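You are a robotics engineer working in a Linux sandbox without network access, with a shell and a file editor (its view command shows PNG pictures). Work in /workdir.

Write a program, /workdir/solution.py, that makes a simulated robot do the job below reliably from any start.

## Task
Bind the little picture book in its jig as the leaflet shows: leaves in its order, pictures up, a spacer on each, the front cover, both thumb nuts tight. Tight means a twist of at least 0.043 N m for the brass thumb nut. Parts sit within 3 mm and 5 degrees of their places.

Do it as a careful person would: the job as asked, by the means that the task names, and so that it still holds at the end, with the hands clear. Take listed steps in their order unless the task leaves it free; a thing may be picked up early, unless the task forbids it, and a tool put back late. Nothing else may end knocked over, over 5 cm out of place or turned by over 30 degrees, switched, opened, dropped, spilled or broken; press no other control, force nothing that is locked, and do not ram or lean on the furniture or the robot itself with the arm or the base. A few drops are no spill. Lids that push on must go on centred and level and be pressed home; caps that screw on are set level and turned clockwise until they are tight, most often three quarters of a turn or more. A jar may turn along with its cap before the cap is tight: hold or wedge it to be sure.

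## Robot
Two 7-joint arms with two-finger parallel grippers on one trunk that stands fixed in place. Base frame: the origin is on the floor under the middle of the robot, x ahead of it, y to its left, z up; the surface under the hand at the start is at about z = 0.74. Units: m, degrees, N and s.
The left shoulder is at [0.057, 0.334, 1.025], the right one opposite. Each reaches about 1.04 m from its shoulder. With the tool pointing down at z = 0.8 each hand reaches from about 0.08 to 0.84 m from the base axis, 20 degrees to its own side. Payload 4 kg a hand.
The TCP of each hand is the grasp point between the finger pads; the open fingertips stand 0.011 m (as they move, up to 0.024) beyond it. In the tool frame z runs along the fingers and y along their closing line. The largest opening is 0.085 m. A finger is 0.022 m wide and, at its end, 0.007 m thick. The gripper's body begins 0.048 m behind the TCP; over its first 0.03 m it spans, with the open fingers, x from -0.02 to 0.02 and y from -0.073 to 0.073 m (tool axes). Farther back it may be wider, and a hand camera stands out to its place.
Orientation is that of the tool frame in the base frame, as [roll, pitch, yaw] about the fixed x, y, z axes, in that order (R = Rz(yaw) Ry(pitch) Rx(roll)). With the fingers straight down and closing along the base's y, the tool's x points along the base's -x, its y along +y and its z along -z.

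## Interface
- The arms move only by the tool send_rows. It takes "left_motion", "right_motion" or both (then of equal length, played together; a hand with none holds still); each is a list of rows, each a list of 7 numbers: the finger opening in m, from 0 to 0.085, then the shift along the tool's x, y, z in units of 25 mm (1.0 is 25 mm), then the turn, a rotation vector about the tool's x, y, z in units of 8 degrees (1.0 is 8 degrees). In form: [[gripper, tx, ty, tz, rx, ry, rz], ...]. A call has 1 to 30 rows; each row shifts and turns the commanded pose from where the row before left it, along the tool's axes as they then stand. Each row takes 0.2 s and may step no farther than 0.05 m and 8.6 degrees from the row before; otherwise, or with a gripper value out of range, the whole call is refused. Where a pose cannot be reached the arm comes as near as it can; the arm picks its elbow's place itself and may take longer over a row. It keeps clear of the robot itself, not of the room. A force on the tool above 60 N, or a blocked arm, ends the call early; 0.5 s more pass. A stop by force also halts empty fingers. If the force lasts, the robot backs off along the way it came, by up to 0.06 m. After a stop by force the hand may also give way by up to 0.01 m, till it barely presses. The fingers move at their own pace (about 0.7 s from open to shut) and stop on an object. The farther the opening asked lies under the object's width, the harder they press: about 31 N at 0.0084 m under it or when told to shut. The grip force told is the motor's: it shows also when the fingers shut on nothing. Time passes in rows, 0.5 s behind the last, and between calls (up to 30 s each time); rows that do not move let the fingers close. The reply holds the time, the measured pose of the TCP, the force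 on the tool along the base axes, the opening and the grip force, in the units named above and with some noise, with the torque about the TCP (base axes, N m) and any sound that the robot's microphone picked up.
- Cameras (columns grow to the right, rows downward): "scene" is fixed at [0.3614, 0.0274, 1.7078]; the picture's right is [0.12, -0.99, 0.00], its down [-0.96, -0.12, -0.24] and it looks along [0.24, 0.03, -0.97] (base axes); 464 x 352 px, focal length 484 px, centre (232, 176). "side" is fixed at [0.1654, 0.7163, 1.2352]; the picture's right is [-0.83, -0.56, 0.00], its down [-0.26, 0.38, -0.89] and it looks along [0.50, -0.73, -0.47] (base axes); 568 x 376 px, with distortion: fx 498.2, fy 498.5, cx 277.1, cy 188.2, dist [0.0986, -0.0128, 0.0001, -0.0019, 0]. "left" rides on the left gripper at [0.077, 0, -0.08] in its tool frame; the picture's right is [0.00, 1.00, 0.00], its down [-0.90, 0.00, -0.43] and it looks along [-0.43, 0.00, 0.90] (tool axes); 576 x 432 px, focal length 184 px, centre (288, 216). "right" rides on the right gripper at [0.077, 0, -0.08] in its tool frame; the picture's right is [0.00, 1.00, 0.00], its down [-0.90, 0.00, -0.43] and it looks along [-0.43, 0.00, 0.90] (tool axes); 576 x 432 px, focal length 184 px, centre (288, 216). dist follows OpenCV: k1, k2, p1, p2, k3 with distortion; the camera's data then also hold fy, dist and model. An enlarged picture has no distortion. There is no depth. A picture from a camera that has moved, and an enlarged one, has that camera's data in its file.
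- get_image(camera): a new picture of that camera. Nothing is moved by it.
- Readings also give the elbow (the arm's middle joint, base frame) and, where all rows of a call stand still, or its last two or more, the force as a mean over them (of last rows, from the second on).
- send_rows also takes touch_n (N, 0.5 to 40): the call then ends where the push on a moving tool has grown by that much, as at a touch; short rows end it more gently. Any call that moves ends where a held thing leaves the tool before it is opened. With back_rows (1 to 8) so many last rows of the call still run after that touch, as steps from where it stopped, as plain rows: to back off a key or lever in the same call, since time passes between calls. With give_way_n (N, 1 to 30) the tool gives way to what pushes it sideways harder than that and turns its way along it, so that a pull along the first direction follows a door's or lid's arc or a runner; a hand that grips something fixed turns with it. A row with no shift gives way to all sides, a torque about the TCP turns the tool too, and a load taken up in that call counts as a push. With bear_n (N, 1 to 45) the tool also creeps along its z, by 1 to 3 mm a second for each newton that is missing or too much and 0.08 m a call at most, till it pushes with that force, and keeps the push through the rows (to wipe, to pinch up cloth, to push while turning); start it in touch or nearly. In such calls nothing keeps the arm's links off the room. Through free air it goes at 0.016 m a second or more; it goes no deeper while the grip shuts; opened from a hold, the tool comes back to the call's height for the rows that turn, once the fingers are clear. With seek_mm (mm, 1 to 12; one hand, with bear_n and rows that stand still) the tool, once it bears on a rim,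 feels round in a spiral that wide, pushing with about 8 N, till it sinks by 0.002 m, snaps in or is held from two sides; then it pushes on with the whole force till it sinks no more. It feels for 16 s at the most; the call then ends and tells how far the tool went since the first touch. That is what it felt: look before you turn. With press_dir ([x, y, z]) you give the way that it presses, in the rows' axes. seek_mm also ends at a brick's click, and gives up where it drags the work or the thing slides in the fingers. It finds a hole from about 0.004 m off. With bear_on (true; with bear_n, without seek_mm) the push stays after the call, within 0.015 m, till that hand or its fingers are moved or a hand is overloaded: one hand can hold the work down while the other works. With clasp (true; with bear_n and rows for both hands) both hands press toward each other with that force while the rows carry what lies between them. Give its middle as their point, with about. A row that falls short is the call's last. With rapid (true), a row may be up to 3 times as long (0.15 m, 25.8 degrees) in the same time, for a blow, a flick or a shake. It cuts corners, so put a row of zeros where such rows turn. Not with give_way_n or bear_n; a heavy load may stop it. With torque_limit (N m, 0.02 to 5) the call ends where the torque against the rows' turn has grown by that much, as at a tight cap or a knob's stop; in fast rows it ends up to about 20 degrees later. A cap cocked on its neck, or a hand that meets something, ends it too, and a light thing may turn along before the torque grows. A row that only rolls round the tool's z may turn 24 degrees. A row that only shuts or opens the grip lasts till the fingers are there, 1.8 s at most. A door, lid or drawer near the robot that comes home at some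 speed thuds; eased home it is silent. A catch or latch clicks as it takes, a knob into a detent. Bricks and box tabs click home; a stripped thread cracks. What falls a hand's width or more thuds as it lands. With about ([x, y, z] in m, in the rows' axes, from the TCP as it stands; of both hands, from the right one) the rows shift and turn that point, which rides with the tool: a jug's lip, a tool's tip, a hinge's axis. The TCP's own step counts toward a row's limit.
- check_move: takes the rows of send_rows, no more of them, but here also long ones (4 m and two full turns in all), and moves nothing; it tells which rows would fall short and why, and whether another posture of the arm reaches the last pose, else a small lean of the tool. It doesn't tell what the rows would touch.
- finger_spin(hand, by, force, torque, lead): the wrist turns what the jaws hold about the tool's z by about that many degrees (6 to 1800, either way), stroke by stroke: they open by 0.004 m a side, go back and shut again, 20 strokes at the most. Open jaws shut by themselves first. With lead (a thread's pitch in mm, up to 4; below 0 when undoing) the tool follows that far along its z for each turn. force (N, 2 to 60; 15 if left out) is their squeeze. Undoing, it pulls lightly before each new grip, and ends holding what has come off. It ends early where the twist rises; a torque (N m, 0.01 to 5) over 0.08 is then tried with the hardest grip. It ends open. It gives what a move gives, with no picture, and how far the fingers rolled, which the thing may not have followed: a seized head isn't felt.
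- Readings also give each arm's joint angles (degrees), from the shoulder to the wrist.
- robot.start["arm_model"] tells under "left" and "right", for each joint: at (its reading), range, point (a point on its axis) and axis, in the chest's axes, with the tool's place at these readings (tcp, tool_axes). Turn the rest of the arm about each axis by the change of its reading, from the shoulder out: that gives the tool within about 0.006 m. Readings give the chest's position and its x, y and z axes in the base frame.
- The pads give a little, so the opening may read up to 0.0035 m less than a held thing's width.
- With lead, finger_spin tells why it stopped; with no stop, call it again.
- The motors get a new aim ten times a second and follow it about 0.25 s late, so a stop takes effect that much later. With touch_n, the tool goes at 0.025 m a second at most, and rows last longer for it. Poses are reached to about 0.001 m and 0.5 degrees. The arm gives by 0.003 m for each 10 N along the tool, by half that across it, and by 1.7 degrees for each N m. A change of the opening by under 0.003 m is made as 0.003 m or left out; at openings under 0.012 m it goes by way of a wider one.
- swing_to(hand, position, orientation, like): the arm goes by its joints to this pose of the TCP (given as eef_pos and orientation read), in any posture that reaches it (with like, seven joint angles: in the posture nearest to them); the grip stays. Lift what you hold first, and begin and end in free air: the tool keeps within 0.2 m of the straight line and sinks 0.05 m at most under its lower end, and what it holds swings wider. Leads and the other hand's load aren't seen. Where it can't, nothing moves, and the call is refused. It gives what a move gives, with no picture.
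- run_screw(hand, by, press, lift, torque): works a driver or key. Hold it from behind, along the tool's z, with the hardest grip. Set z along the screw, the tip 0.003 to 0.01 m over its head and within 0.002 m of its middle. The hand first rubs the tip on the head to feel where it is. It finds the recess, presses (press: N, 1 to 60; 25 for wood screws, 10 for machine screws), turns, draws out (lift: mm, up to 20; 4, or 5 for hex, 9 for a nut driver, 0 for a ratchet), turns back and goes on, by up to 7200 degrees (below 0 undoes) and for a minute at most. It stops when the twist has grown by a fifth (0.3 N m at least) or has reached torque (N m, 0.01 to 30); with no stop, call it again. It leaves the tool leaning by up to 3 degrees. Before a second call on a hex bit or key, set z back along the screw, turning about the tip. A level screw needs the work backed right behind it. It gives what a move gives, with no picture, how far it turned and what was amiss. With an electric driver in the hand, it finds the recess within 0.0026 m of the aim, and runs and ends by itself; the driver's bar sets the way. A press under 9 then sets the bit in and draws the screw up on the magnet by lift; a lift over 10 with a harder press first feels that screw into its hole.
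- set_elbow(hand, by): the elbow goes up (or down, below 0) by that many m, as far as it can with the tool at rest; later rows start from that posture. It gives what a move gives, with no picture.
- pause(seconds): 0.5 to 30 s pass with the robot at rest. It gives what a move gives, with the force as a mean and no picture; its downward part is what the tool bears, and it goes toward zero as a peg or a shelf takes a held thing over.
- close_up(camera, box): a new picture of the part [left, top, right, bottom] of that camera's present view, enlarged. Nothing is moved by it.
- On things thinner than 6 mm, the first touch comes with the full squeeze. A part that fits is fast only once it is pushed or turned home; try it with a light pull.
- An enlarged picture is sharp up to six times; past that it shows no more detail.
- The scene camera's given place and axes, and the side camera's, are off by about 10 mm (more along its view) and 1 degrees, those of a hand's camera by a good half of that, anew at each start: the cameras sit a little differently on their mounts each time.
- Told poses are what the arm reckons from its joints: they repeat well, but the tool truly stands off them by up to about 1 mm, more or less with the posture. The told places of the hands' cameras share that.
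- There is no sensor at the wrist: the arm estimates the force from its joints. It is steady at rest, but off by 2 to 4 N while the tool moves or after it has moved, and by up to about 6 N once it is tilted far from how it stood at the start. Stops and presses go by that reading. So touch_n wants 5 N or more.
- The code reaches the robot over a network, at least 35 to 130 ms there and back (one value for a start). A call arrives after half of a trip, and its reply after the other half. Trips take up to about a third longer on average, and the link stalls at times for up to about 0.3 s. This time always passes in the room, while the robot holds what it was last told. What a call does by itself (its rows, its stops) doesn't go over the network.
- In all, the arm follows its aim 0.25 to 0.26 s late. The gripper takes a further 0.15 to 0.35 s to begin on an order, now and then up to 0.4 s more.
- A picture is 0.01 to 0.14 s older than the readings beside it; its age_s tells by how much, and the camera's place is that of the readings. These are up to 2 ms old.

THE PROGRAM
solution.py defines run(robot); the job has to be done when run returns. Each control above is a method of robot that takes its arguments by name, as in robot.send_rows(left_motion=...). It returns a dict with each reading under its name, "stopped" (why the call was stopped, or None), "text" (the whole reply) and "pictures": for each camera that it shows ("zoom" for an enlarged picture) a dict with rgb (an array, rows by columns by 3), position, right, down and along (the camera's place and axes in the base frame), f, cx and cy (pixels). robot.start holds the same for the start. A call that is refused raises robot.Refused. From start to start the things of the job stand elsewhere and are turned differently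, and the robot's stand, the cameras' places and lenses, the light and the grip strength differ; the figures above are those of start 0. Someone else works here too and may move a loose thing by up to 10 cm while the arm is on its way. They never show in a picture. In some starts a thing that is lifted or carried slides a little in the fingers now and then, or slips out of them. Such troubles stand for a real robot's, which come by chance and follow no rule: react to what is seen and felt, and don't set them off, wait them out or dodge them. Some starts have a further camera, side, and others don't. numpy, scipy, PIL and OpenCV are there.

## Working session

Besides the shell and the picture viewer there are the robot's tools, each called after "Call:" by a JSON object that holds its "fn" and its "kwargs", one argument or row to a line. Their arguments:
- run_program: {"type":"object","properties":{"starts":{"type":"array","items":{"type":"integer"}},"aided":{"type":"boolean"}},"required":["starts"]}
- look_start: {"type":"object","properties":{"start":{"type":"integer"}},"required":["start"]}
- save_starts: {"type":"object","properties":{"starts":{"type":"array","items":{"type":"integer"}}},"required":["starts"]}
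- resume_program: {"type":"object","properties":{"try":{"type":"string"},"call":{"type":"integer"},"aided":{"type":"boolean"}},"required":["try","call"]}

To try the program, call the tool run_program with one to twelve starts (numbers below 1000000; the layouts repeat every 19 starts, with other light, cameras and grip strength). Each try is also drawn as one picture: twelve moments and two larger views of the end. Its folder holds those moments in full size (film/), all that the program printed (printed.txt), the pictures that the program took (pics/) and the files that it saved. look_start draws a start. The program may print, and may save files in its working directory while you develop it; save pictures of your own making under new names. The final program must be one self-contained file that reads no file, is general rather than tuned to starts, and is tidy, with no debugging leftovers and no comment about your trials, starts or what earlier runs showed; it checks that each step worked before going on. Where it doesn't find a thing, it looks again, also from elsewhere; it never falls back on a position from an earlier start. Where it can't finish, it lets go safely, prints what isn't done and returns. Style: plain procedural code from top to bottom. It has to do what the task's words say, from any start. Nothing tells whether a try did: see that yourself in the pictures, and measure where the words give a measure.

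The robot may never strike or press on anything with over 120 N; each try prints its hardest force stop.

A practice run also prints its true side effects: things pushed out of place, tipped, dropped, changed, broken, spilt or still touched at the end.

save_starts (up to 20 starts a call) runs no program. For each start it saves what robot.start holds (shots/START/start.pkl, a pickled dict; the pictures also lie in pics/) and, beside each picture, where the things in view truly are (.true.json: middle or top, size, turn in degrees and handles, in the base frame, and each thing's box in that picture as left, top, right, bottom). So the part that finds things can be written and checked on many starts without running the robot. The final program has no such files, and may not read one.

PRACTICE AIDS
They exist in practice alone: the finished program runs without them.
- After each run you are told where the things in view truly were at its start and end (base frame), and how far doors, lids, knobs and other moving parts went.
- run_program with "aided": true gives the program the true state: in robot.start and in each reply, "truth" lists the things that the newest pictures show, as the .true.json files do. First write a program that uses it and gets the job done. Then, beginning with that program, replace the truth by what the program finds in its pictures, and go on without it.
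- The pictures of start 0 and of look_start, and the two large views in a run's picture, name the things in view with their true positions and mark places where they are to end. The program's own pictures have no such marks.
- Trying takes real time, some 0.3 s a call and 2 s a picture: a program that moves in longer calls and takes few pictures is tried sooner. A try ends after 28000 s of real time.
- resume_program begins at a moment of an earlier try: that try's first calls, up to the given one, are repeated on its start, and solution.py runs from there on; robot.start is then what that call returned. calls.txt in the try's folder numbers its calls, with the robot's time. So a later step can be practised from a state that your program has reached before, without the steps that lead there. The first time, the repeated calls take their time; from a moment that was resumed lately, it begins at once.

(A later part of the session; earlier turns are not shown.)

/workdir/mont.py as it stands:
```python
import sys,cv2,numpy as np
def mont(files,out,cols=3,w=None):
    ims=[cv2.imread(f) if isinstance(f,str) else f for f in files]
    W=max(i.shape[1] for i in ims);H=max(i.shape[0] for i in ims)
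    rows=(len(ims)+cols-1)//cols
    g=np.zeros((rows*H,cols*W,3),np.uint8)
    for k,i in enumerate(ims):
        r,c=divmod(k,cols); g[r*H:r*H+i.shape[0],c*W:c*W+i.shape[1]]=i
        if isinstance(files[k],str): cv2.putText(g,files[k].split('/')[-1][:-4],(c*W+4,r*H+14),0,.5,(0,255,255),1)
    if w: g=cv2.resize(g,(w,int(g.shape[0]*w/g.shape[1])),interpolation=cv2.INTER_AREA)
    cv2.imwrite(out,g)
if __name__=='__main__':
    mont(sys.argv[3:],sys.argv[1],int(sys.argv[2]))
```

Call:
{"fn": "run_program", "kwargs": {
  "starts": [13],
  "aided": true
}}

```text
start 13: the program ran to its end; ended at 67 s after 65 calls; force stops 0; side effects: mini leaf blue is still touched; picture: runs/004_start13/film.png
truly, at the start (base frame, m): blue picture leaf middle [0.544, 0.184, 0.756], turned -2.0 degrees; card spacer middle [0.478, 0.117, 0.755], turned -89.0 degrees; pink picture leaf middle [0.592, -0.177, 0.756], turned -2.0 degrees; card spacer middle [0.479, 0.073, 0.755], turned -89.0 degrees; green picture leaf middle [0.55, 0.344, 0.756], turned -2.0 degrees; card spacer middle [0.479, 0.029, 0.755], turned -89.0 degrees; yellow picture leaf middle [0.547, 0.264, 0.756], turned -2.0 degrees; card spacer middle [0.48, -0.015, 0.755], turned -89.0 degrees; front cover middle [0.595, -0.097, 0.756], turned -2.0 degrees; brass thumb nut middle [0.471, -0.085, 0.746], turned 101.0 degrees; brass thumb nut middle [0.435, -0.102, 0.746], turned -16.0 degrees; short leaf rest middle [0.593, -0.137, 0.747], turned -92.0 degrees; back cover middle [0.61, 0.04, 0.775], turned -90.0 degrees; binding jig middle [0.61, 0.04, 0.751], turned -90.0 degrees; long leaf rest middle [0.547, 0.264, 0.747], turned -92.0 degrees; spacer rest middle [0.479, 0.051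, 0.747], turned -89.0 degrees
truly, at the end (base frame, m): blue picture leaf middle [0.596, 0.049, 0.808], turned -89.0 degrees; card spacer middle [0.478, 0.117, 0.755], turned -89.0 degrees; pink picture leaf middle [0.592, -0.177, 0.756], turned -2.0 degrees; card spacer middle [0.479, 0.073, 0.755], turned -89.0 degrees; green picture leaf middle [0.55, 0.344, 0.756], turned -2.0 degrees; card spacer middle [0.479, 0.029, 0.755], turned -89.0 degrees; yellow picture leaf middle [0.547, 0.264, 0.756], turned -2.0 degrees; card spacer middle [0.48, -0.015, 0.755], turned -89.0 degrees; front cover middle [0.595, -0.097, 0.756], turned -2.0 degrees; brass thumb nut middle [0.471, -0.085, 0.746], turned 101.0 degrees; brass thumb nut middle [0.435, -0.102, 0.746], turned -16.0 degrees; back cover middle [0.61, 0.04, 0.775], turned -90.0 degrees; binding jig middle [0.61, 0.04, 0.751], turned -90.0 degrees; spacer rest middle [0.479, 0.051, 0.747], turned -89.0 degrees; binding leaflet middle [0.783, 0.037, 0.873], turned -89.0 degrees; short leaf rest middle [0.593, -0.137, 0.747], turned -92.0 degrees
64] [-0.5, 2.7, 2.7]
[0.4599, 0.29, 0.7651] [-1.3, 2.8, 2.6]
 left t 38.2 err mm [0.3 0.4 0.3] deg [ 0.2 -0.  -0.1] F [-1.9, 1.4, 0.2] w 0.0211 0.0 q [139.8, -66.6, 103.0, 116.0, 73.5, 69.1, 110.1] None
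 left t 39.5 err mm [-0.1  0.  -0.5] deg [-0.3  0.1 -0.1] F [-2.0, 1.4, 0.6] w 0.0 15.6 q [139.4, -66.9, 102.9, 116.1, 73.5, 68.9, 110.3] None
grip 0.0 t 40.4 w 0.0 15.5 F [-2.1, 1.5, 0.5] [0.4599, 0.29, 0.7795] None
 left t 43.0 err mm [-0.2  0.2 23.6] deg [-0.3 -0.3 -0. ] F [-2.6, 1.7, 2.2] w 0.0 15.2 q [139.8, -68.3, 104.6, 117.0, 76.3, 67.5, 108.7] stopped in row 10 (left hand): the force on the tool changed by as much as was asked; the commanded pose now lies on the row's line, as far along as the tool got
([0.4598, 0.2902, 0.7636], "stopped in row 10 (left hand): the force on the tool changed by as much as was asked; the commanded pose now lies on the row's line, as far along as the tool got")
[0.4598, 0.2901, 0.7636] [-2.7, 1.8, 1.9]
[0.4597, 0.2893, 0.7649] [-2.2, 1.7, 0.7]
 left t 45.8 err mm [-0.1 -0.3  0.4] deg [0.2 0.3 0.3] F [-2.0, -0.3, 1.1] w 0.0 15.2 q [139.9, -66.8, 103.0, 115.9, 73.3, 69.3, 109.8] None
 left t 47.4 err mm [0.1909 0.3765 0.2   ] deg [0.11 0.2  0.1 ] F [-1.8, 1.6, 0.9] w 0.0679 0.0 q [156.5, -66.0, 101.0, 96.0, 66.5, 77.6, 114.3] None
 left t 49.8 err mm [-0.0091 -0.3235 -0.6   ] deg [-0.01 -0.3   0.1 ] F [-2.8, 0.5, 2.0] w 0.0679 0.1 q [157.3, -71.0, 105.4, 98.8, 73.0, 72.5, 111.0] None
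grip 0.053 t 51.3 w 0.0564 6.0 F [-2.7, 1.0, 0.6] [0.5291, 0.1844, 0.7704] None
grip 0.053 t 52.6 w 0.0564 6.2 F [-2.6, 1.0, 0.4] [0.529, 0.1844, 0.7704] None
 left t 55.0 err mm [-0.1091  0.6765  0.4   ] deg [ 0.1 -0.   0.2] F [-1.6, 0.8, -0.8] w 0.0564 5.3 q [156.4, -66.1, 100.7, 96.3, 66.9, 77.8, 113.9] None
[{'name': 'blue picture leaf', 'centre': [0.544, 0.185, 0.816], 'size': [0.116, 0.056, 0.005], 'yaw': -1.0, 'tilt': 0, 'foot_top_z': [0.814, 0.819]}]
 left t 63.6 err mm [ 0.3 -1.3  0.2] deg [-0.2  0.2 -0.2] F [-2.1, 1.9, 0.2] w 0.0559 6.0 q [172.3, -47.7, 134.6, 87.7, 37.0, 60.5, -136.8] None
[{'name': 'blue picture leaf', 'centre': [0.55, 0.134, 0.836], 'size': [0.116, 0.056, 0.005], 'yaw': -90.0, 'tilt': 1, 'foot_top_z': [0.833, 0.839]}]
 left t 65.6 err mm [-15.   33.6   9.9] deg [ 0.1 -0.2  0.3] F [-2.5, -0.3, 1.0] w 0.0559 5.9 q [175.3, -77.2, 94.1, 71.3, 76.9, 90.3, -156.5] None
[{'name': 'blue picture leaf', 'centre': [0.595, 0.049, 0.808], 'size': [0.116, 0.056, 0.005], 'yaw': -89.0, 'tilt': 1, 'foot_top_z': [0.805, 0.811]}]
```

```bash
cd /workdir; cut -c1-900 runs/004_start13/printed.txt | head -75; ls runs/004_start13/pics/*.png | wc -l;  ls runs/004_start13/pics/*.png | tail -14
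```

```text
/workdir/runs/004_start13
 left t 1.8 err mm [-0.4 -0.2 -0.5] deg [0.1 0.1 0.2] F [-2.2, 1.0, 0.6] w 0.0852 0.1 q [144.6, -58.2, 93.9, 100.7, 59.0, 81.3, 120.1] None
time_s: 1.8
left_eef_pos: [0.4996, 0.2498, 0.8995]
left_orientation: [179.9, -0.1, 178.2]
left_ft_force: [-2.2, 1.0, 0.6]
left_torque: [-0.18, -0.42, 0.0]
left_grip_width: 0.0852
left_gripper_force: 0.1
left_joint angles: [144.6, -58.2, 93.9, 100.7, 59.0, 81.3, 120.1]
left_elbow: [0.3559, 0.5249, 1.252]
right_eef_pos: [0.5337, -0.1031, 1.0066]
right_orientation: [180.0, 0.0, 180.0]
right_ft_force: [-0.4, 0.4, -0.2]
right_torque: [-0.22, 0.0, 0.11]
right_grip_width: 0.0852
right_gripper_force: 0.1
right_joint angles: [7.1, 35.4, -34.4, 70.4, 19.4, 79.7, 140.1]
right_elbow: [0.3001, -0.3071, 1.37]
left joints allow a turn about the tool's z of: [60.0, -340.0]
chest position: [-0.0003, 0.0001, 1.0248]
chest axes: [[1.0, 0.0, 0.0], [0.0, 1.0, 0.0], [0.0, 0.0, 1.0]]
['stopped', 'text', 'time_s', 'left_eef_pos', 'left_orientation', 'left_ft_force', 'left_torque', 'left_grip_width', 'left_gripper_force', 'left_joint angles', 'left_elbow', 'right_eef_pos', 'right_orientation', 'right_ft_force', 'right_torque', 'right_grip_width', 'right_gripper_force', 'right_joint angles', 'right_elbow', "left joints allow a turn about the tool's z of", 'chest position', 'chest axes', 'truth', 'pictures'] []
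 left t 2.6 err mm [ 0.6 -0.1  0.9] deg [0.1 0.1 0.2] F [-2.6, 0.6, 0.8] w 0.0852 0.0 q [144.7, -58.1, 93.9, 100.4, 59.0, 81.4, 120.3] None
 left t 3.5 err mm [-0.4  0.9 -0.6] deg [ 0.08 -0.4  -0.3 ] F [-2.3, 0.8, 2.2] w 0.0852 0.1 q [144.2, -58.1, 93.7, 101.2, 59.4, 80.9, 120.3] None
{'stopped': None, 'text': 'left hand would fall short: row 3 (row 3: joint 6, 7 at its end (1 is at the shoulder); short by 0.057 m and 26.0 degrees; another posture of the arm reaches the last pose)', 'left hand would fall short': 'row 3 (row 3: joint 6, 7 at its end (1 is at the shoulder); short by 0.057 m and 26.0 degrees; another posture of the arm reaches the last pose)', 'truth': [{'name': 'blue picture leaf', 'centre': [0.544, 0.184, 0.756], 'size': [0.116, 0.056, 0.005], 'yaw': -2.0, 'tilt': 0, 'foot_top_z': [0.754, 0.758]}, {'name': 'card spacer', 'centre': [0.478, 0.117, 0.755], 'size': [0.021, 0.056, 0.002], 'yaw': -89.0, 'tilt': 0, 'foot_top_z': [0.754, 0.756]}, {'name': 'pink picture leaf', 'centre': [0.592, -0.177, 0.756], 'size': [0.116, 0.056, 0.005], 'yaw': -2.0, 'tilt': 0, 'foot_top_z': [0.754, 0.758]}, {'name': 'card spacer', 'centre': [0.479, 0.073, 0.755], 'size': [0
{'stopped': None, 'text': 'every row is in reach', 'every row is in reach': '', 'truth': [{'name': 'blue picture leaf', 'centre': [0.544, 0.184, 0.756], 'size': [0.116, 0.056, 0.005], 'yaw': -2.0, 'tilt': 0, 'foot_top_z': [0.754, 0.758]}, {'name': 'card spacer', 'centre': [0.478, 0.117, 0.755], 'size': [0.021, 0.056, 0.002], 'yaw': -89.0, 'tilt': 0, 'foot_top_z': [0.754, 0.756]}, {'name': 'pink picture leaf', 'centre': [0.592, -0.177, 0.756], 'size': [0.116, 0.056, 0.005], 'yaw': -2.0, 'tilt': 0, 'foot_top_z': [0.754, 0.758]}, {'name': 'card spacer', 'centre': [0.479, 0.073, 0.755], 'size': [0.021, 0.056, 0.002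], 'yaw': -89.0, 'tilt': 0, 'foot_top_z': [0.754, 0.756]}, {'name': 'green picture leaf', 'centre': [0.55, 0.344, 0.756], 'size': [0.116, 0.056, 0.005], 'yaw': -2.0, 'tilt': 0, 'foot_top_z': [0.754, 0.758]}, {'name': 'card spacer', 'centre': [0.479, 0.029, 0.755], 'size': [0.021, 0
{'stopped': None, 'text': 'left hand would fall short: row 2, 3, 4 (row 2: joint 1 at its end (1 is at the shoulder); short by 0.019 m and 0.0 degrees; no clear posture reaches the last pose from here)', 'left hand would fall short': 'row 2, 3, 4 (row 2: joint 1 at its end (1 is at the shoulder); short by 0.019 m and 0.0 degrees; no clear posture reaches the last pose from here)', 'truth': [{'name': 'blue picture leaf', 'centre': [0.544, 0.184, 0.756], 'size': [0.116, 0.056, 0.005], 'yaw': -2.0, 'tilt': 0, 'foot_top_z': [0.754, 0.758]}, {'name': 'card spacer', 'centre': [0.478, 0.117, 0.755], 'size': [0.021, 0.056, 0.002], 'yaw': -89.0, 'tilt': 0, 'foot_top_z': [0.754, 0.756]}, {'name': 'pink picture leaf', 'centre': [0.592, -0.177, 0.756], 'size': [0.116, 0.056, 0.005], 'yaw': -2.0, 'tilt': 0, 'foot_top_z': [0.754, 0.758]}, {'name': 'card spacer', 'centre': [0.479, 0.073, 0.755], 'size'
 left t 5.5 err mm [-0.4 -1.1 -0.3] deg [-0.1  0.2  0. ] F [-0.6, -0.6, 1.1] w 0.0852 0.0 q [139.9, -66.3, 103.5, 116.1, 73.1, 68.3, 110.2] None
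grip 0.085 t 6.4 w 0.0852 0.1 F [-0.7, -0.3, 1.5] [0.4598, 0.2885, 0.78] None
 left t 10.7 err mm [-0.3  0.1 10.8] deg [ 0.   0.2 -0.1] F [-1.6, 1.4, 1.2] w 0.0852 0.1 q [140.8, -69.2, 106.6, 116.7, 77.4, 66.5, 108.3] stopped in row 19 (left hand): the force on the tool changed by as much as was asked; the commanded pose now lies on the row's line, as far along as the tool got
time_s: 10.7
left_eef_pos: [0.4597, 0.2901, 0.7508]
left_orientation: [180.0, -0.2, 179.9]
left_ft_force: [-1.6, 1.4, 1.2]
left_torque: [-0.14, -0.27, -0.01]
left_grip_width: 0.0852
left_gripper_force: 0.1
left_joint angles: [140.8, -69.2, 106.6, 116.7, 77.4, 66.5, 108.3]
left_elbow: [0.3721, 0.567, 1.18]
right_eef_pos: [0.5337, -0.1031, 1.0066]
right_orientation: [180.0, 0.0, 180.0]
right_ft_force: [0.0, 0.6, -0.3]
right_torque: [-0.21, 0.08, 0.12]
right_grip_width: 0.0852
right_gripper_force: 0.2
right_joint angles: [7.1, 35.4, -34.4, 70.4, 19.4, 79.8, 140.1]
right_elbow: [0.3001, -0.3071, 1.37]
left joints allow a turn about the tool's z of: [70.0, -340.0]
chest position: [-0.0003, 0.0001, 1.0248]
chest axes: [[1.0, 0.0, 0.0], [0.0, 1.0, 0.0], [0.0, 0.0, 1.0]]
stopped in row 19 (left hand): the force on the tool changed by as much as was asked; the commanded pose now lies on the row's line, as far along as the tool got
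[0.4597, 0.2902, 0.7509] [-1.5, 1.1, 1.0]
[0.4599, 0.2902, 0.7517] [-1.9, 1.1, 0.6]
 left t 13.6 err mm [-0.4  0.4  0.2] deg [-0.1 -0.4 -0. ] F [-1.8, 0.3, -0.5] w 0.0852 0.2 q [139.5, -66.2, 103.3, 116.6, 73.8, 68.2, 109.8] None
 left t 15.2 err mm [ 0.8 -0.1  0. ] deg [ 0.   0.2 -0.1] F [-2.3, 1.0, 0.6] w 0.0684 0.1 q [139.8, -66.5, 103.3, 115.8, 73.1, 68.7, 110.5] None
grip 0.068 t 16.0 w 0.0684 0.0 F [-2.2, 0.9, 0.5] [0.4608, 0.2899, 0.78] None
 left t 19.4 err mm [ 0.3  0.3 16.6] deg [ 0.   0.2 -0.1] F [-2.3, 1.4, 4.0] w 0.0684 0.1 q [140.5, -68.8, 105.8, 116.5, 76.6, 67.2, 108.8] stopped in row 14 (left hand): the force on the tool changed by as much as was asked; the commanded pose now lies on the row's line, as far along as the tool got
([0.4603, 0.2903, 0.7566], "stopped in row 14 (left hand): the force on the tool changed by as much as was asked; the commanded pose now lies on the row's line, as far along as the tool got")
[0.4604, 0.2902, 0.7566] [-2.1, 1.2, 3.5]
[0.4603, 0.2902, 0.7577] [-1.5, 1.3, 2.5]
 left t 22.4 err mm [-0.2 -0.1  0.3] deg [-0.1 -0.3 -0.1] F [-2.3, 0.3, 0.3] w 0.0684 0.0 q [139.5, -66.4, 103.1, 116.5, 73.7, 68.4, 109.9] None
 left t 23.7 err mm [-0.1 -0.2 -0.1] deg [-0.1  0.3 -0.1] F [-2.5, 0.4, -0.4] w 0.0564 0.1 q [139.7, -66.6, 103.2, 115.9, 73.2, 68.8, 110.4] None
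grip 0.056 t 24.5 w 0.0564 0.1 F [-2.6, 0.4, -0.1] [0.4599, 0.2899, 0.78] None
 left t 27.7 err mm [ 0.  -0.2 19.5] deg [-0.1  0.3 -0.1] F [-3.1, 0.2, 5.5] w 0.0564 0.2 q [140.4, -68.7, 105.4, 116.4, 76.2, 67.5, 109.0] stopped in row 13 (left hand): the force on the tool changed by as much as was asked; the commanded pose now lies on the row's line, as far along as the tool got
([0.46, 0.2898, 0.7595], "stopped in row 13 (left hand): the force on the tool changed by as much as was asked; the commanded pose now lies on the row's line, as far along as the tool got")
[0.4601, 0.2898, 0.7595] [-2.9, 0.0, 5.2]
[0.4601, 0.2898, 0.7605] [-2.5, -0.1, 4.2]
 left t 30.5 err mm [-0.1 -0.1  0.6] deg [-0.2 -0.2  0.4] F [-1.7, -0.5, 0.3] w 0.0564 0.1 q [139.5, -66.5, 103.0, 116.4, 73.7, 68.5, 109.4] None
 left t 31.9 err mm [ 0.1 -0.3 -0.9] deg [ 0.4  0.2 -0.1] F [-1.0, 0.1, 2.1] w 0.0211 0.1 q [140.2, -66.6, 103.3, 115.9, 73.5, 69.1, 109.9] None
grip 0.021 t 32.7 w 0.0211 0.0 F [-1.0, 0.0, 2.1] [0.4601, 0.2898, 0.7792] None
 left t 35.4 err mm [ 0.   0.2 23.9] deg [ 0.2  0.1 -0.1] F [-0.4, 2.6, 2.8] w 0.0211 0.0 q [140.3, -68.2, 104.9, 116.5, 75.8, 67.9, 109.0] stopped in row 10 (left hand): the force on the tool changed by as much as was asked; the commanded pose now lies on the row's line, as far along as the tool got
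([0.46, 0.2902, 0.7639], "stopped in row 10 (left hand): the force on the tool changed by as much as was asked; the commanded pose now lies on the row's line, as far along as the tool got")
[0.4601, 0.2899, 0.764] [-0.5, 2.7, 2.7]
[0.4599, 0.29, 0.7651] [-1.3, 2.8, 2.6]
25
runs/004_start13/pics/057_zoom.png
runs/004_start13/pics/058_left.png
runs/004_start13/pics/059_zoom.png
runs/004_start13/pics/062_left.png
runs/004_start13/pics/063_left.png
runs/004_start13/pics/064_zoom.png
runs/004_start13/pics/068_left.png
runs/004_start13/pics/070_left.png
runs/004_start13/pics/071_left.png
runs/004_start13/pics/072_zoom.png
runs/004_start13/pics/073_side.png
runs/004_start13/pics/074_zoom.png
runs/004_start13/pics/075_side.png
runs/004_start13/pics/076_scene.png
```

View /workdir/runs/004_start13/film.png

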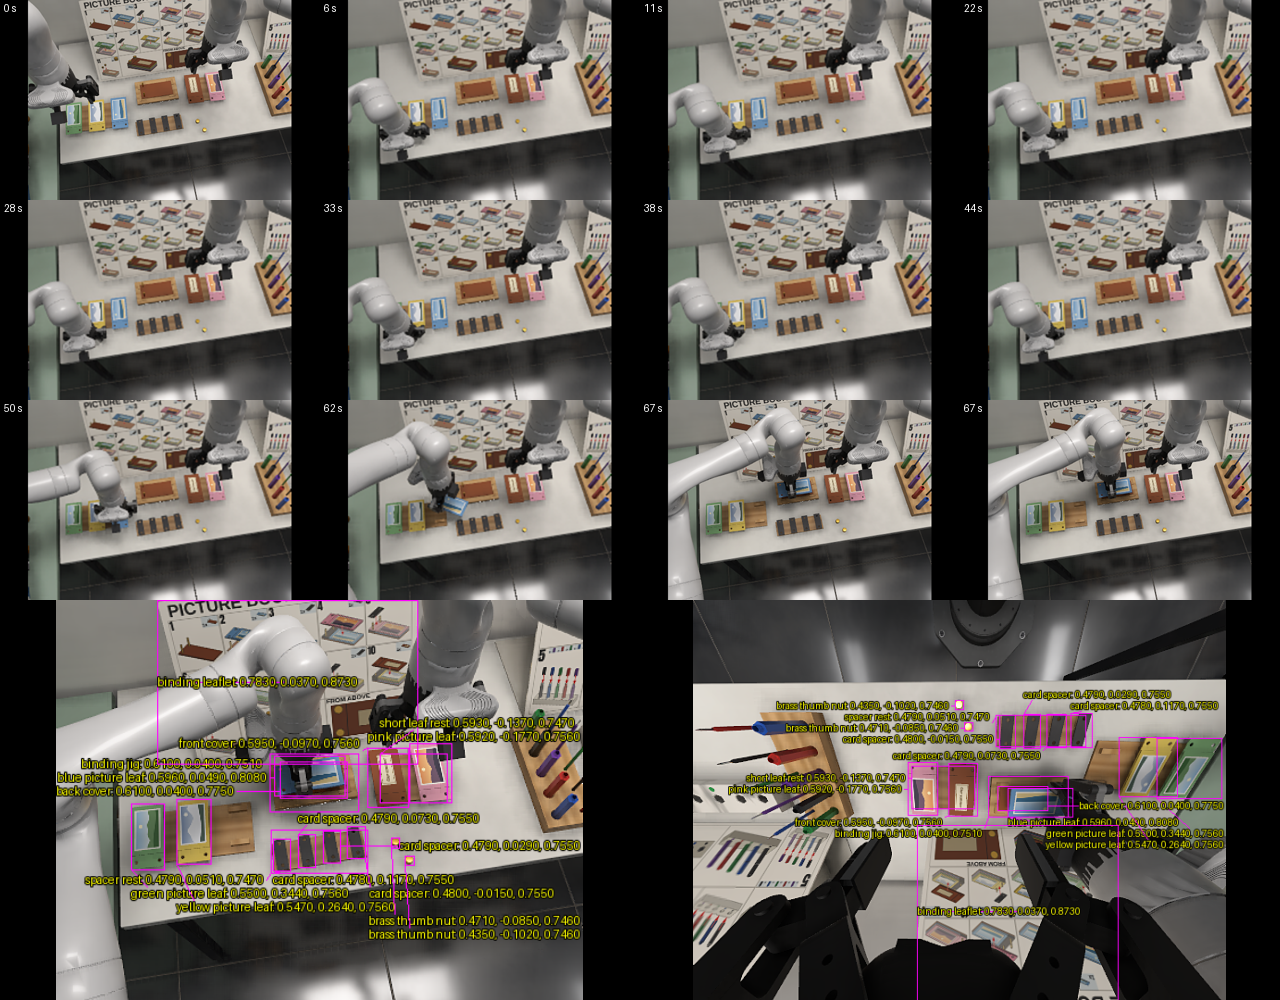

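```bash
cd /workdir; P=runs/004_start13/pics; ls $P/*.png | xargs -n1 basename | tr '\n' ' '; python3 mont.py v/a.png 3 $P/053_zoom.png $P/055_left.png $P/057_zoom.png $P/058_left.png $P/059_zoom.png $P/062_left.png $P/064_zoom.png $P/070_left.png $P/072_zoom.png $P/074_zoom.png $P/075_side.png 2>&1 | tail -1
```

```text
000_left.png 000_right.png 000_scene.png 000_side.png 046_left.png 047_left.png 048_zoom.png 051_left.png 052_side.png 053_zoom.png 056_side.png 057_zoom.png 058_left.png 059_zoom.png 062_left.png 063_left.png 064_zoom.png 068_left.png 070_left.png 071_left.png 072_zoom.png 073_side.png 074_zoom.png 075_side.png 076_scene.png AttributeError: 'NoneType' object has no attribute 'shape'
```

```bash
cd /workdir; P=runs/004_start13/pics; python3 mont.py v/a.png 3 $P/046_left.png $P/048_zoom.png $P/057_zoom.png $P/058_left.png $P/059_zoom.png $P/064_zoom.png $P/070_left.png $P/072_zoom.png $P/075_side.png 2>&1 | tail -1
```

```text
(no output)
```

View /workdir/v/a.png

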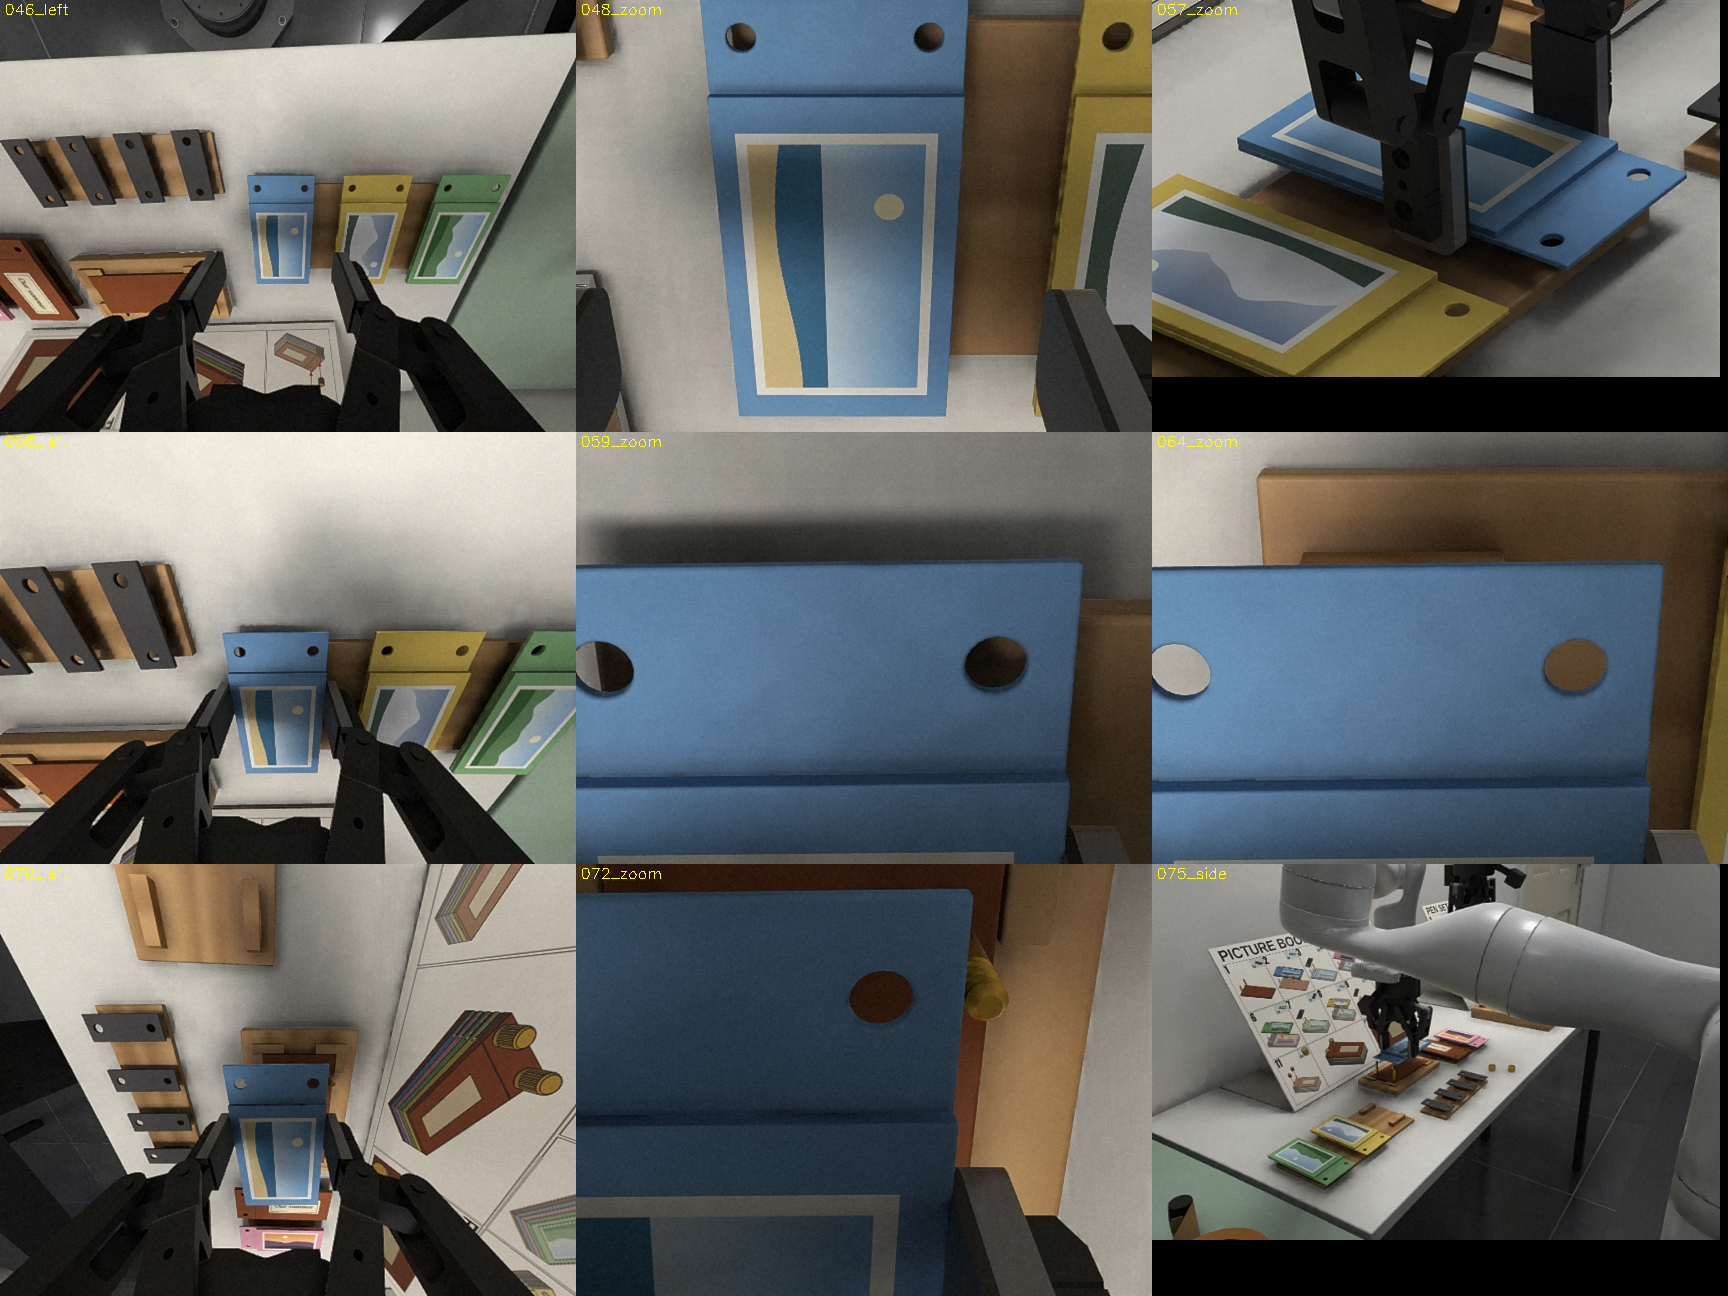

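```bash
cd /workdir; cat > lib0.py <<'EOF'
import numpy as np, cv2, time, pickle, os
from scipy.spatial.transform import Rotation as Rot
np.set_printoptions(precision=4,suppress=True,linewidth=200)
S={}
def rz(d): return Rot.from_euler('z',d,degrees=True).as_matrix()
def ry(d): return Rot.from_euler('y',d,degrees=True).as_matrix()
def rx(d): return Rot.from_euler('x',d,degrees=True).as_matrix()
def down(head,tilt=0.):
    "tool x points along heading head; tilt>0 leans the wrist away from the camera side"
    return rz(head)@ry(-tilt)@rx(180)
MID={'left':-50,'right':50}
def heading(h,R):
    a=np.degrees(np.arctan2(R[0,1],-R[1,1])); return MID[h]+(a-MID[h]+180)%360-180
def init(robot):
    S['robot']=robot; S['r']=robot.start
    S['grip']={h:min(.085,robot.start[h+'_grip_width']) for h in('left','right')}
    S['cmd']={h:pose(h) for h in('left','right')}
def note(r):
    if 'left_eef_pos' in r or 'right_eef_pos' in r: S['r']={**S['r'],**r}
    return r
def pose(h):
    r=S['r']; return np.array(r[h+'_eef_pos']),Rot.from_euler('xyz',r[h+'_orientation'],degrees=True).as_matrix()
def rows_to(h,p0,R0,p1,R1,g,step=.03,turn=8.,n=None):
    a0,a1=heading(h,R0),heading(h,R1); L0,L1=rz(-a0)@R0,rz(-a1)@R1
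    rv=Rot.from_matrix(L1@L0.T).as_rotvec()
    ang=np.degrees(np.linalg.norm(rv))+abs(a1-a0)
    n=n or int(max(1,np.ceil(np.linalg.norm(p1-p0)/step),np.ceil(ang/turn)))
    rows=[];p,R=p0,R0
    for k in range(1,n+1):
        s=k/n; q=p0+s*(p1-p0); Q=rz(a0+s*(a1-a0))@Rot.from_rotvec(s*rv).as_matrix()@L0
        rows.append([g,*(R.T@(q-p)/.025),*(np.degrees(Rot.from_matrix(R.T@Q).as_rotvec())/8)])
        p,R=q,Q
    return [[float(x) for x in r] for r in rows]
def send(h,rows,**k):
    for i in range(0,len(rows),30):
        r=note(S['robot'].send_rows(**{h+'_motion':rows[i:i+30]},**k))
        if r['stopped']: break
    return r
def move(h,p,R=None,g=None,step=.03,tag='',hold=0,**k):
    p0,R0=S['cmd'][h]; R=R0 if R is None else R; p=np.array(p,float)
    if g is not None: S['grip'][h]=g
    r=send(h,rows_to(h,p0,R0,p,R,S['grip'][h],step)+[[S['grip'][h],0,0,0,0,0,0]]*hold,**k)
    p1,R1=pose(h); S['cmd'][h]=(p,R)
    if r['stopped'] or np.linalg.norm(p1-p)>.005: S['cmd'][h]=(p1,R1)
    print(tag,h,'t',r['time_s'],'p',p1,'err mm',((p1-p)*1e3).round(1),'deg',np.degrees(Rot.from_matrix(R1@R.T).as_rotvec()).round(1),'F',r[h+'_ft_force'],'T',r[h+'_torque'],'w',r[h+'_grip_width'],r[h+'_gripper_force'],'q',np.round(r[h+'_joint angles']).astype(int),(r['stopped'] or '')[:90])
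    return r
def grip(h,g,n=1):
    S['grip'][h]=g
    r=send(h,[[g,0,0,0,0,0,0]]*n)
    print('grip',g,'t',r['time_s'],'w',r[h+'_grip_width'],r[h+'_gripper_force'],'F',r[h+'_ft_force'],r[h+'_eef_pos'],r['stopped'])
    return r
def project(p,P):
    d=np.asarray(P)-p['position']; z=d@p['along']
    return np.stack([p['cx']+p['f']*(d@p['right'])/z,p['cy']+p['f']*(d@p['down'])/z],-1)
def img(c):
    r=S['robot'].get_image(camera=c); S['truth']=r.get('truth'); return r['pictures'][c]
def zoom_at(c,P,half,base=None):
    p=base or img(c); H,W=p['rgb'].shape[:2]
    u,v=project(p,P); z=(np.asarray(P)-p['position'])@p['along']; a=max(W/12,half*p['f']/z); b=a*H/W
    a=min(a,W/2);b=min(b,H/2);u=np.clip(u,a,W-a);v=np.clip(v,b,H-b)
    r=S['robot'].close_up(camera=c,box=[int(round(x)) for x in(u-a,v-b,u+a,v+b)]); S['truth']=r.get('truth')
    return r['pictures']['zoom']
def things(t,name):
    t=t['things'] if isinstance(t,dict) else t
    return [x for x in t if name in x['name']]
def tip(w): return np.sqrt(.05715**2-(.0371-(.085-w)/2)**2)-.0330
EOF
cat > e2.py <<'EOF'
def run(robot):
    init(robot); D=[]
    T=robot.start['truth']
    h='left'
    for pos,ori,like in (([.45,.3,1.0],[180,0,0],[-30,35,-60,90,30,80,-40]),([.35,.25,1.05],[180,0,180],[-10,10,-40,95,10,80,140]),):
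        try:
            r=note(robot.swing_to(hand=h,position=pos,orientation=ori,like=like)); print(r['time_s'],r[h+'_joint angles'],r[h+'_eef_pos'],r['stopped'],r['text'].split('\n')[-1])
            S['cmd'][h]=(np.array(pos),Rot.from_euler('xyz',ori,degrees=True).as_matrix())
            if r[h+'_joint angles'][1]>0: break
        except robot.Refused as e: print('refused',e)
    move('right',[.4,-.4,1.05])
    b=things(T,'blue picture')[0]; c=np.array(b['centre'])
    def shot(tag,P,half):
        p=img(h); z=zoom_at(h,P,half,p); D.append((tag,h,pose(h),p,z))
    for hd,tl,d in [(0,0,[-.02,0,.09]),(-60,0,[-.02,0,.09]),(-120,0,[-.02,0,.09]),(-180,0,[-.02,0,.09]),(-90,15,[-.02,.0,.09]),(-90,-15,[-.02,.0,.09]),(0,0,[-.06,0.04,.15]),(0,20,[-.02,0,.09]),(60,0,[-.02,0,.09]),(0,0,[-.04,0,.05])]:
        move(h,c+d,down(hd,tl),hold=2); shot('blue',c,.095)
    # fine positioning
    p=np.array([.59,.08,.85]); move(h,p,down(-90),hold=2)
    for k in range(3): move(h,p,tag='same')
    for d in ([.2,0,0],[.4,0,0],[.6,0,0],[.3,0,0],[0,0,0],[0,.3,0],[0,.6,0],[0,.3,0],[0,0,0],[0,0,-1],[0,0,-3],[0,0,-10],[0,0,-20],[0,0,0]):
        move(h,p+np.array(d)*1e-3,tag=str(d))
    post=np.array([.61,.087,.785])
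    for hd,tl,d in [(-90,0,[0,-.02,.045]),(-90,25,[0,-.02,.045]),(-90,0,[0,.06,.045]),(0,0,[-.04,0,.045]),(-45,0,[-.04,0.04,.045]),(-180,0,[0,0,.045]),(60,0,[0,-.02,.045]),(-90,-20,[0,.02,.06])]:
        move(h,post+d,down(hd,tl),hold=2); shot('post',post,.04); shot('jig',[.61,.04,.76],.1)
    s=np.array(things(T,'card spacer')[1]['centre'])
    for hd,tl,d in [(-90,0,[0,0,.05]),(-90,0,[0,.05,.05]),(-90,25,[0,0,.05]),(0,0,[-.03,0,.05])]:
        move(h,s+[0,0,.1],down(hd,tl)); move(h,s+d,down(hd,tl),hold=2); shot('spacer',s,.045)
    n=np.array(things(T,'nut')[0]['centre'])
    for hd,tl,d in [(-90,0,[0,0,.05]),(-90,0,[0,.06,.05]),(-90,-20,[0,0,.05])]:
        move(h,n+[0,0,.1],down(hd,tl));move(h,n+d,down(hd,tl),hold=2); shot('nut',n,.02)
    pickle.dump(D,open('D.pkl','wb'))
    move(h,[.54,.04,.85],down(-90),g=0); move(h,[.54,.04,.772]); move(h,[.575,.04,.772],step=.002,touch_n=15); img('scene'); print(things(S['truth'],'jig'))
    move(h,[.54,.04,.772]); move(h,[.5,.1,.9],down(0)); img('side'); zoom_at('side',[.5,.1,1.0],.2); zoom_at('right',[.5,.1,.97],.25)
EOF
cat lib0.py e2.py > solution.py
```

```text
(no output)
```

Call:
{"fn": "run_program", "kwargs": {
  "starts": [13],
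  "aided": true
}}

```text
start 13: the program ran to its end; ended at 132 s after 130 calls; force stops 0; side effects: none; picture: runs/005_start13/film.png
truly, at the start (base frame, m): blue picture leaf middle [0.544, 0.184, 0.756], turned -2.0 degrees; card spacer middle [0.478, 0.117, 0.755], turned -89.0 degrees; pink picture leaf middle [0.592, -0.177, 0.756], turned -2.0 degrees; card spacer middle [0.479, 0.073, 0.755], turned -89.0 degrees; green picture leaf middle [0.55, 0.344, 0.756], turned -2.0 degrees; card spacer middle [0.479, 0.029, 0.755], turned -89.0 degrees; yellow picture leaf middle [0.547, 0.264, 0.756], turned -2.0 degrees; card spacer middle [0.48, -0.015, 0.755], turned -89.0 degrees; front cover middle [0.595, -0.097, 0.756], turned -2.0 degrees; brass thumb nut middle [0.471, -0.085, 0.746], turned 101.0 degrees; brass thumb nut middle [0.435, -0.102, 0.746], turned -16.0 degrees; short leaf rest middle [0.593, -0.137, 0.747], turned -92.0 degrees; back cover middle [0.61, 0.04, 0.775], turned -90.0 degrees; binding jig middle [0.61, 0.04, 0.751], turned -90.0 degrees; long leaf rest middle [0.547, 0.264, 0.747], turned -92.0 degrees; spacer rest middle [0.479, 0.051, 0.747], turned -89.0 degrees
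truly, at the end (base frame, m): blue picture leaf middle [0.544, 0.184, 0.756], turned -2.0 degrees; card spacer middle [0.478, 0.117, 0.755], turned -89.0 degrees; pink picture leaf middle [0.592, -0.177, 0.756], turned -2.0 degrees; card spacer middle [0.479, 0.073, 0.755], turned -89.0 degrees; green picture leaf middle [0.55, 0.344, 0.756], turned -2.0 degrees; card spacer middle [0.479, 0.029, 0.755], turned -89.0 degrees; yellow picture leaf middle [0.547, 0.264, 0.756], turned -2.0 degrees; card spacer middle [0.48, -0.015, 0.755], turned -89.0 degrees; front cover middle [0.595, -0.097, 0.756], turned -2.0 degrees; brass thumb nut middle [0.471, -0.085, 0.746], turned 101.0 degrees; brass thumb nut middle [0.435, -0.102, 0.746], turned -16.0 degrees; spacer rest middle [0.479, 0.051, 0.747], turned -89.0 degrees; back cover middle [0.626, 0.039, 0.775], turned -90.0 degrees; binding jig middle [0.626, 0.039, 0.751], turned -90.0 degrees; long leaf rest middle [0.547, 0.264, 0.747], turned -92.0 degrees; red pen refill middle [0.468, -0.419, 0.806], turned -90.0 degrees
-0.5  0.2] deg [-0.1 -0.1  0. ] F [-3.0, -0.6, 2.6] T [0.43, -0.43, 0.1] w 0.0852 0.0 q [-22  63 -68 106  57  39  23] 
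 left t 106.6 p [0.4784 0.072  0.8558] err mm [-0.6 -1.   0.8] deg [-0.   0.1  0.1] F [-2.0, -0.3, 1.3] T [0.13, -0.35, -0.04] w 0.0852 0.1 q [  7  43 -41  92  32  57 -58] 
 left t 108.0 p [0.4481 0.0727 0.8052] err mm [-0.9 -0.3  0.2] deg [ 0.1  0.1 -0. ] F [-1.3, 0.5, 1.4] T [0.0, -0.38, 0.0] w 0.0852 0.1 q [  9  46 -39 100  37  48 -65] 
 left t 111.4 p [ 0.4712 -0.0853  0.8463] err mm [ 0.2 -0.3  0.3] deg [ 0.3  0.2 -0.2] F [-2.1, 1.5, -0.3] T [-0.16, -0.32, -0.05] w 0.0852 0.0 q [ 21  61 -58  70  50  75  14] 
 left t 112.8 p [ 0.4709 -0.0855  0.7959] err mm [-0.1 -0.5 -0.1] deg [0.3 0.2 0. ] F [-1.8, -0.1, 1.7] T [0.0, -0.42, -0.07] w 0.0852 0.0 q [ 21  64 -56  72  53  70  12] 
 left t 114.2 p [ 0.4709 -0.0855  0.8463] err mm [-0.1 -0.5  0.3] deg [ 0.1  0.  -0. ] F [-1.5, 0.3, 1.2] T [-0.05, -0.28, -0.05] w 0.0852 0.0 q [ 21  60 -57  70  50  74  14] 
 left t 115.8 p [ 0.4702 -0.0255  0.7963] err mm [-0.8 -0.5  0.3] deg [ 0.1  0.  -0. ] F [-1.9, 0.5, 1.9] T [-0.04, -0.3, 0.02] w 0.0852 0.0 q [ 13  61 -56  83  54  65  11] 
 left t 117.4 p [ 0.4712 -0.085   0.8464] err mm [0.2 0.  0.4] deg [-0.1 -0.1  0.4] F [-1.1, 0.7, 0.2] T [-0.12, -0.34, 0.0] w 0.0852 0.0 q [ 37  67 -48  47  51  98  19] 
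 left t 118.9 p [ 0.4707 -0.0852  0.7957] err mm [-0.3 -0.2 -0.3] deg [ 0.  -0.2  0.2] F [-2.8, 0.2, 0.9] T [-0.25, -0.59, -0.09] w 0.0852 0.1 q [ 36  71 -48  49  53  94  17] 
 left t 121.1 p [0.5398 0.0393 0.8505] err mm [-0.2 -0.7  0.5] deg [-0.1  0.  -0.2] F [-2.3, -0.7, 0.8] T [0.2, -0.48, -0.09] w 0.0 16.1 q [  4  59 -60  76  50  73  25] 
 left t 122.3 p [0.54   0.0393 0.772 ] err mm [ 0.  -0.7  0. ] deg [ 0.1 -0.  -0.1] F [-1.8, 0.9, 1.7] T [-0.08, -0.36, 0.05] w 0.0 16.1 q [  5  65 -56  79  55  65  22] 
 left t 126.5 p [0.5703 0.0376 0.7748] err mm [-4.7 -2.4  2.8] deg [ 0.1  0.2 -0.2] F [-10.5, 0.3, 7.8] T [0.17, -0.46, 0.01] w 0.0 16.5 q [  6  67 -55  72  54  68  27] 
[{'name': 'binding jig', 'centre': [0.626, 0.039, 0.751], 'size': [0.152, 0.09, 0.021], 'yaw': -90.0, 'tilt': 0, 'foot_top_z': [0.74, 0.761]}]
 left t 127.7 p [0.5444 0.0422 0.769 ] err mm [ 4.4  2.2 -3. ] deg [-0.  -0.3  0.1] F [-1.1, 0.1, 0.5] T [0.06, -0.18, -0.1] w 0.0 16.5 q [  5  65 -55  79  55  64  23] 
 left t 130.8 p [0.4992 0.0994 0.9004] err mm [-0.8 -0.6  0.4] deg [-0.1 -0.1  0.4] F [-1.6, 0.6, 0.2] T [-0.05, -0.39, -0.03] w 0.0 16.2 q [  2  41 -44  88  31  64 -53]
```

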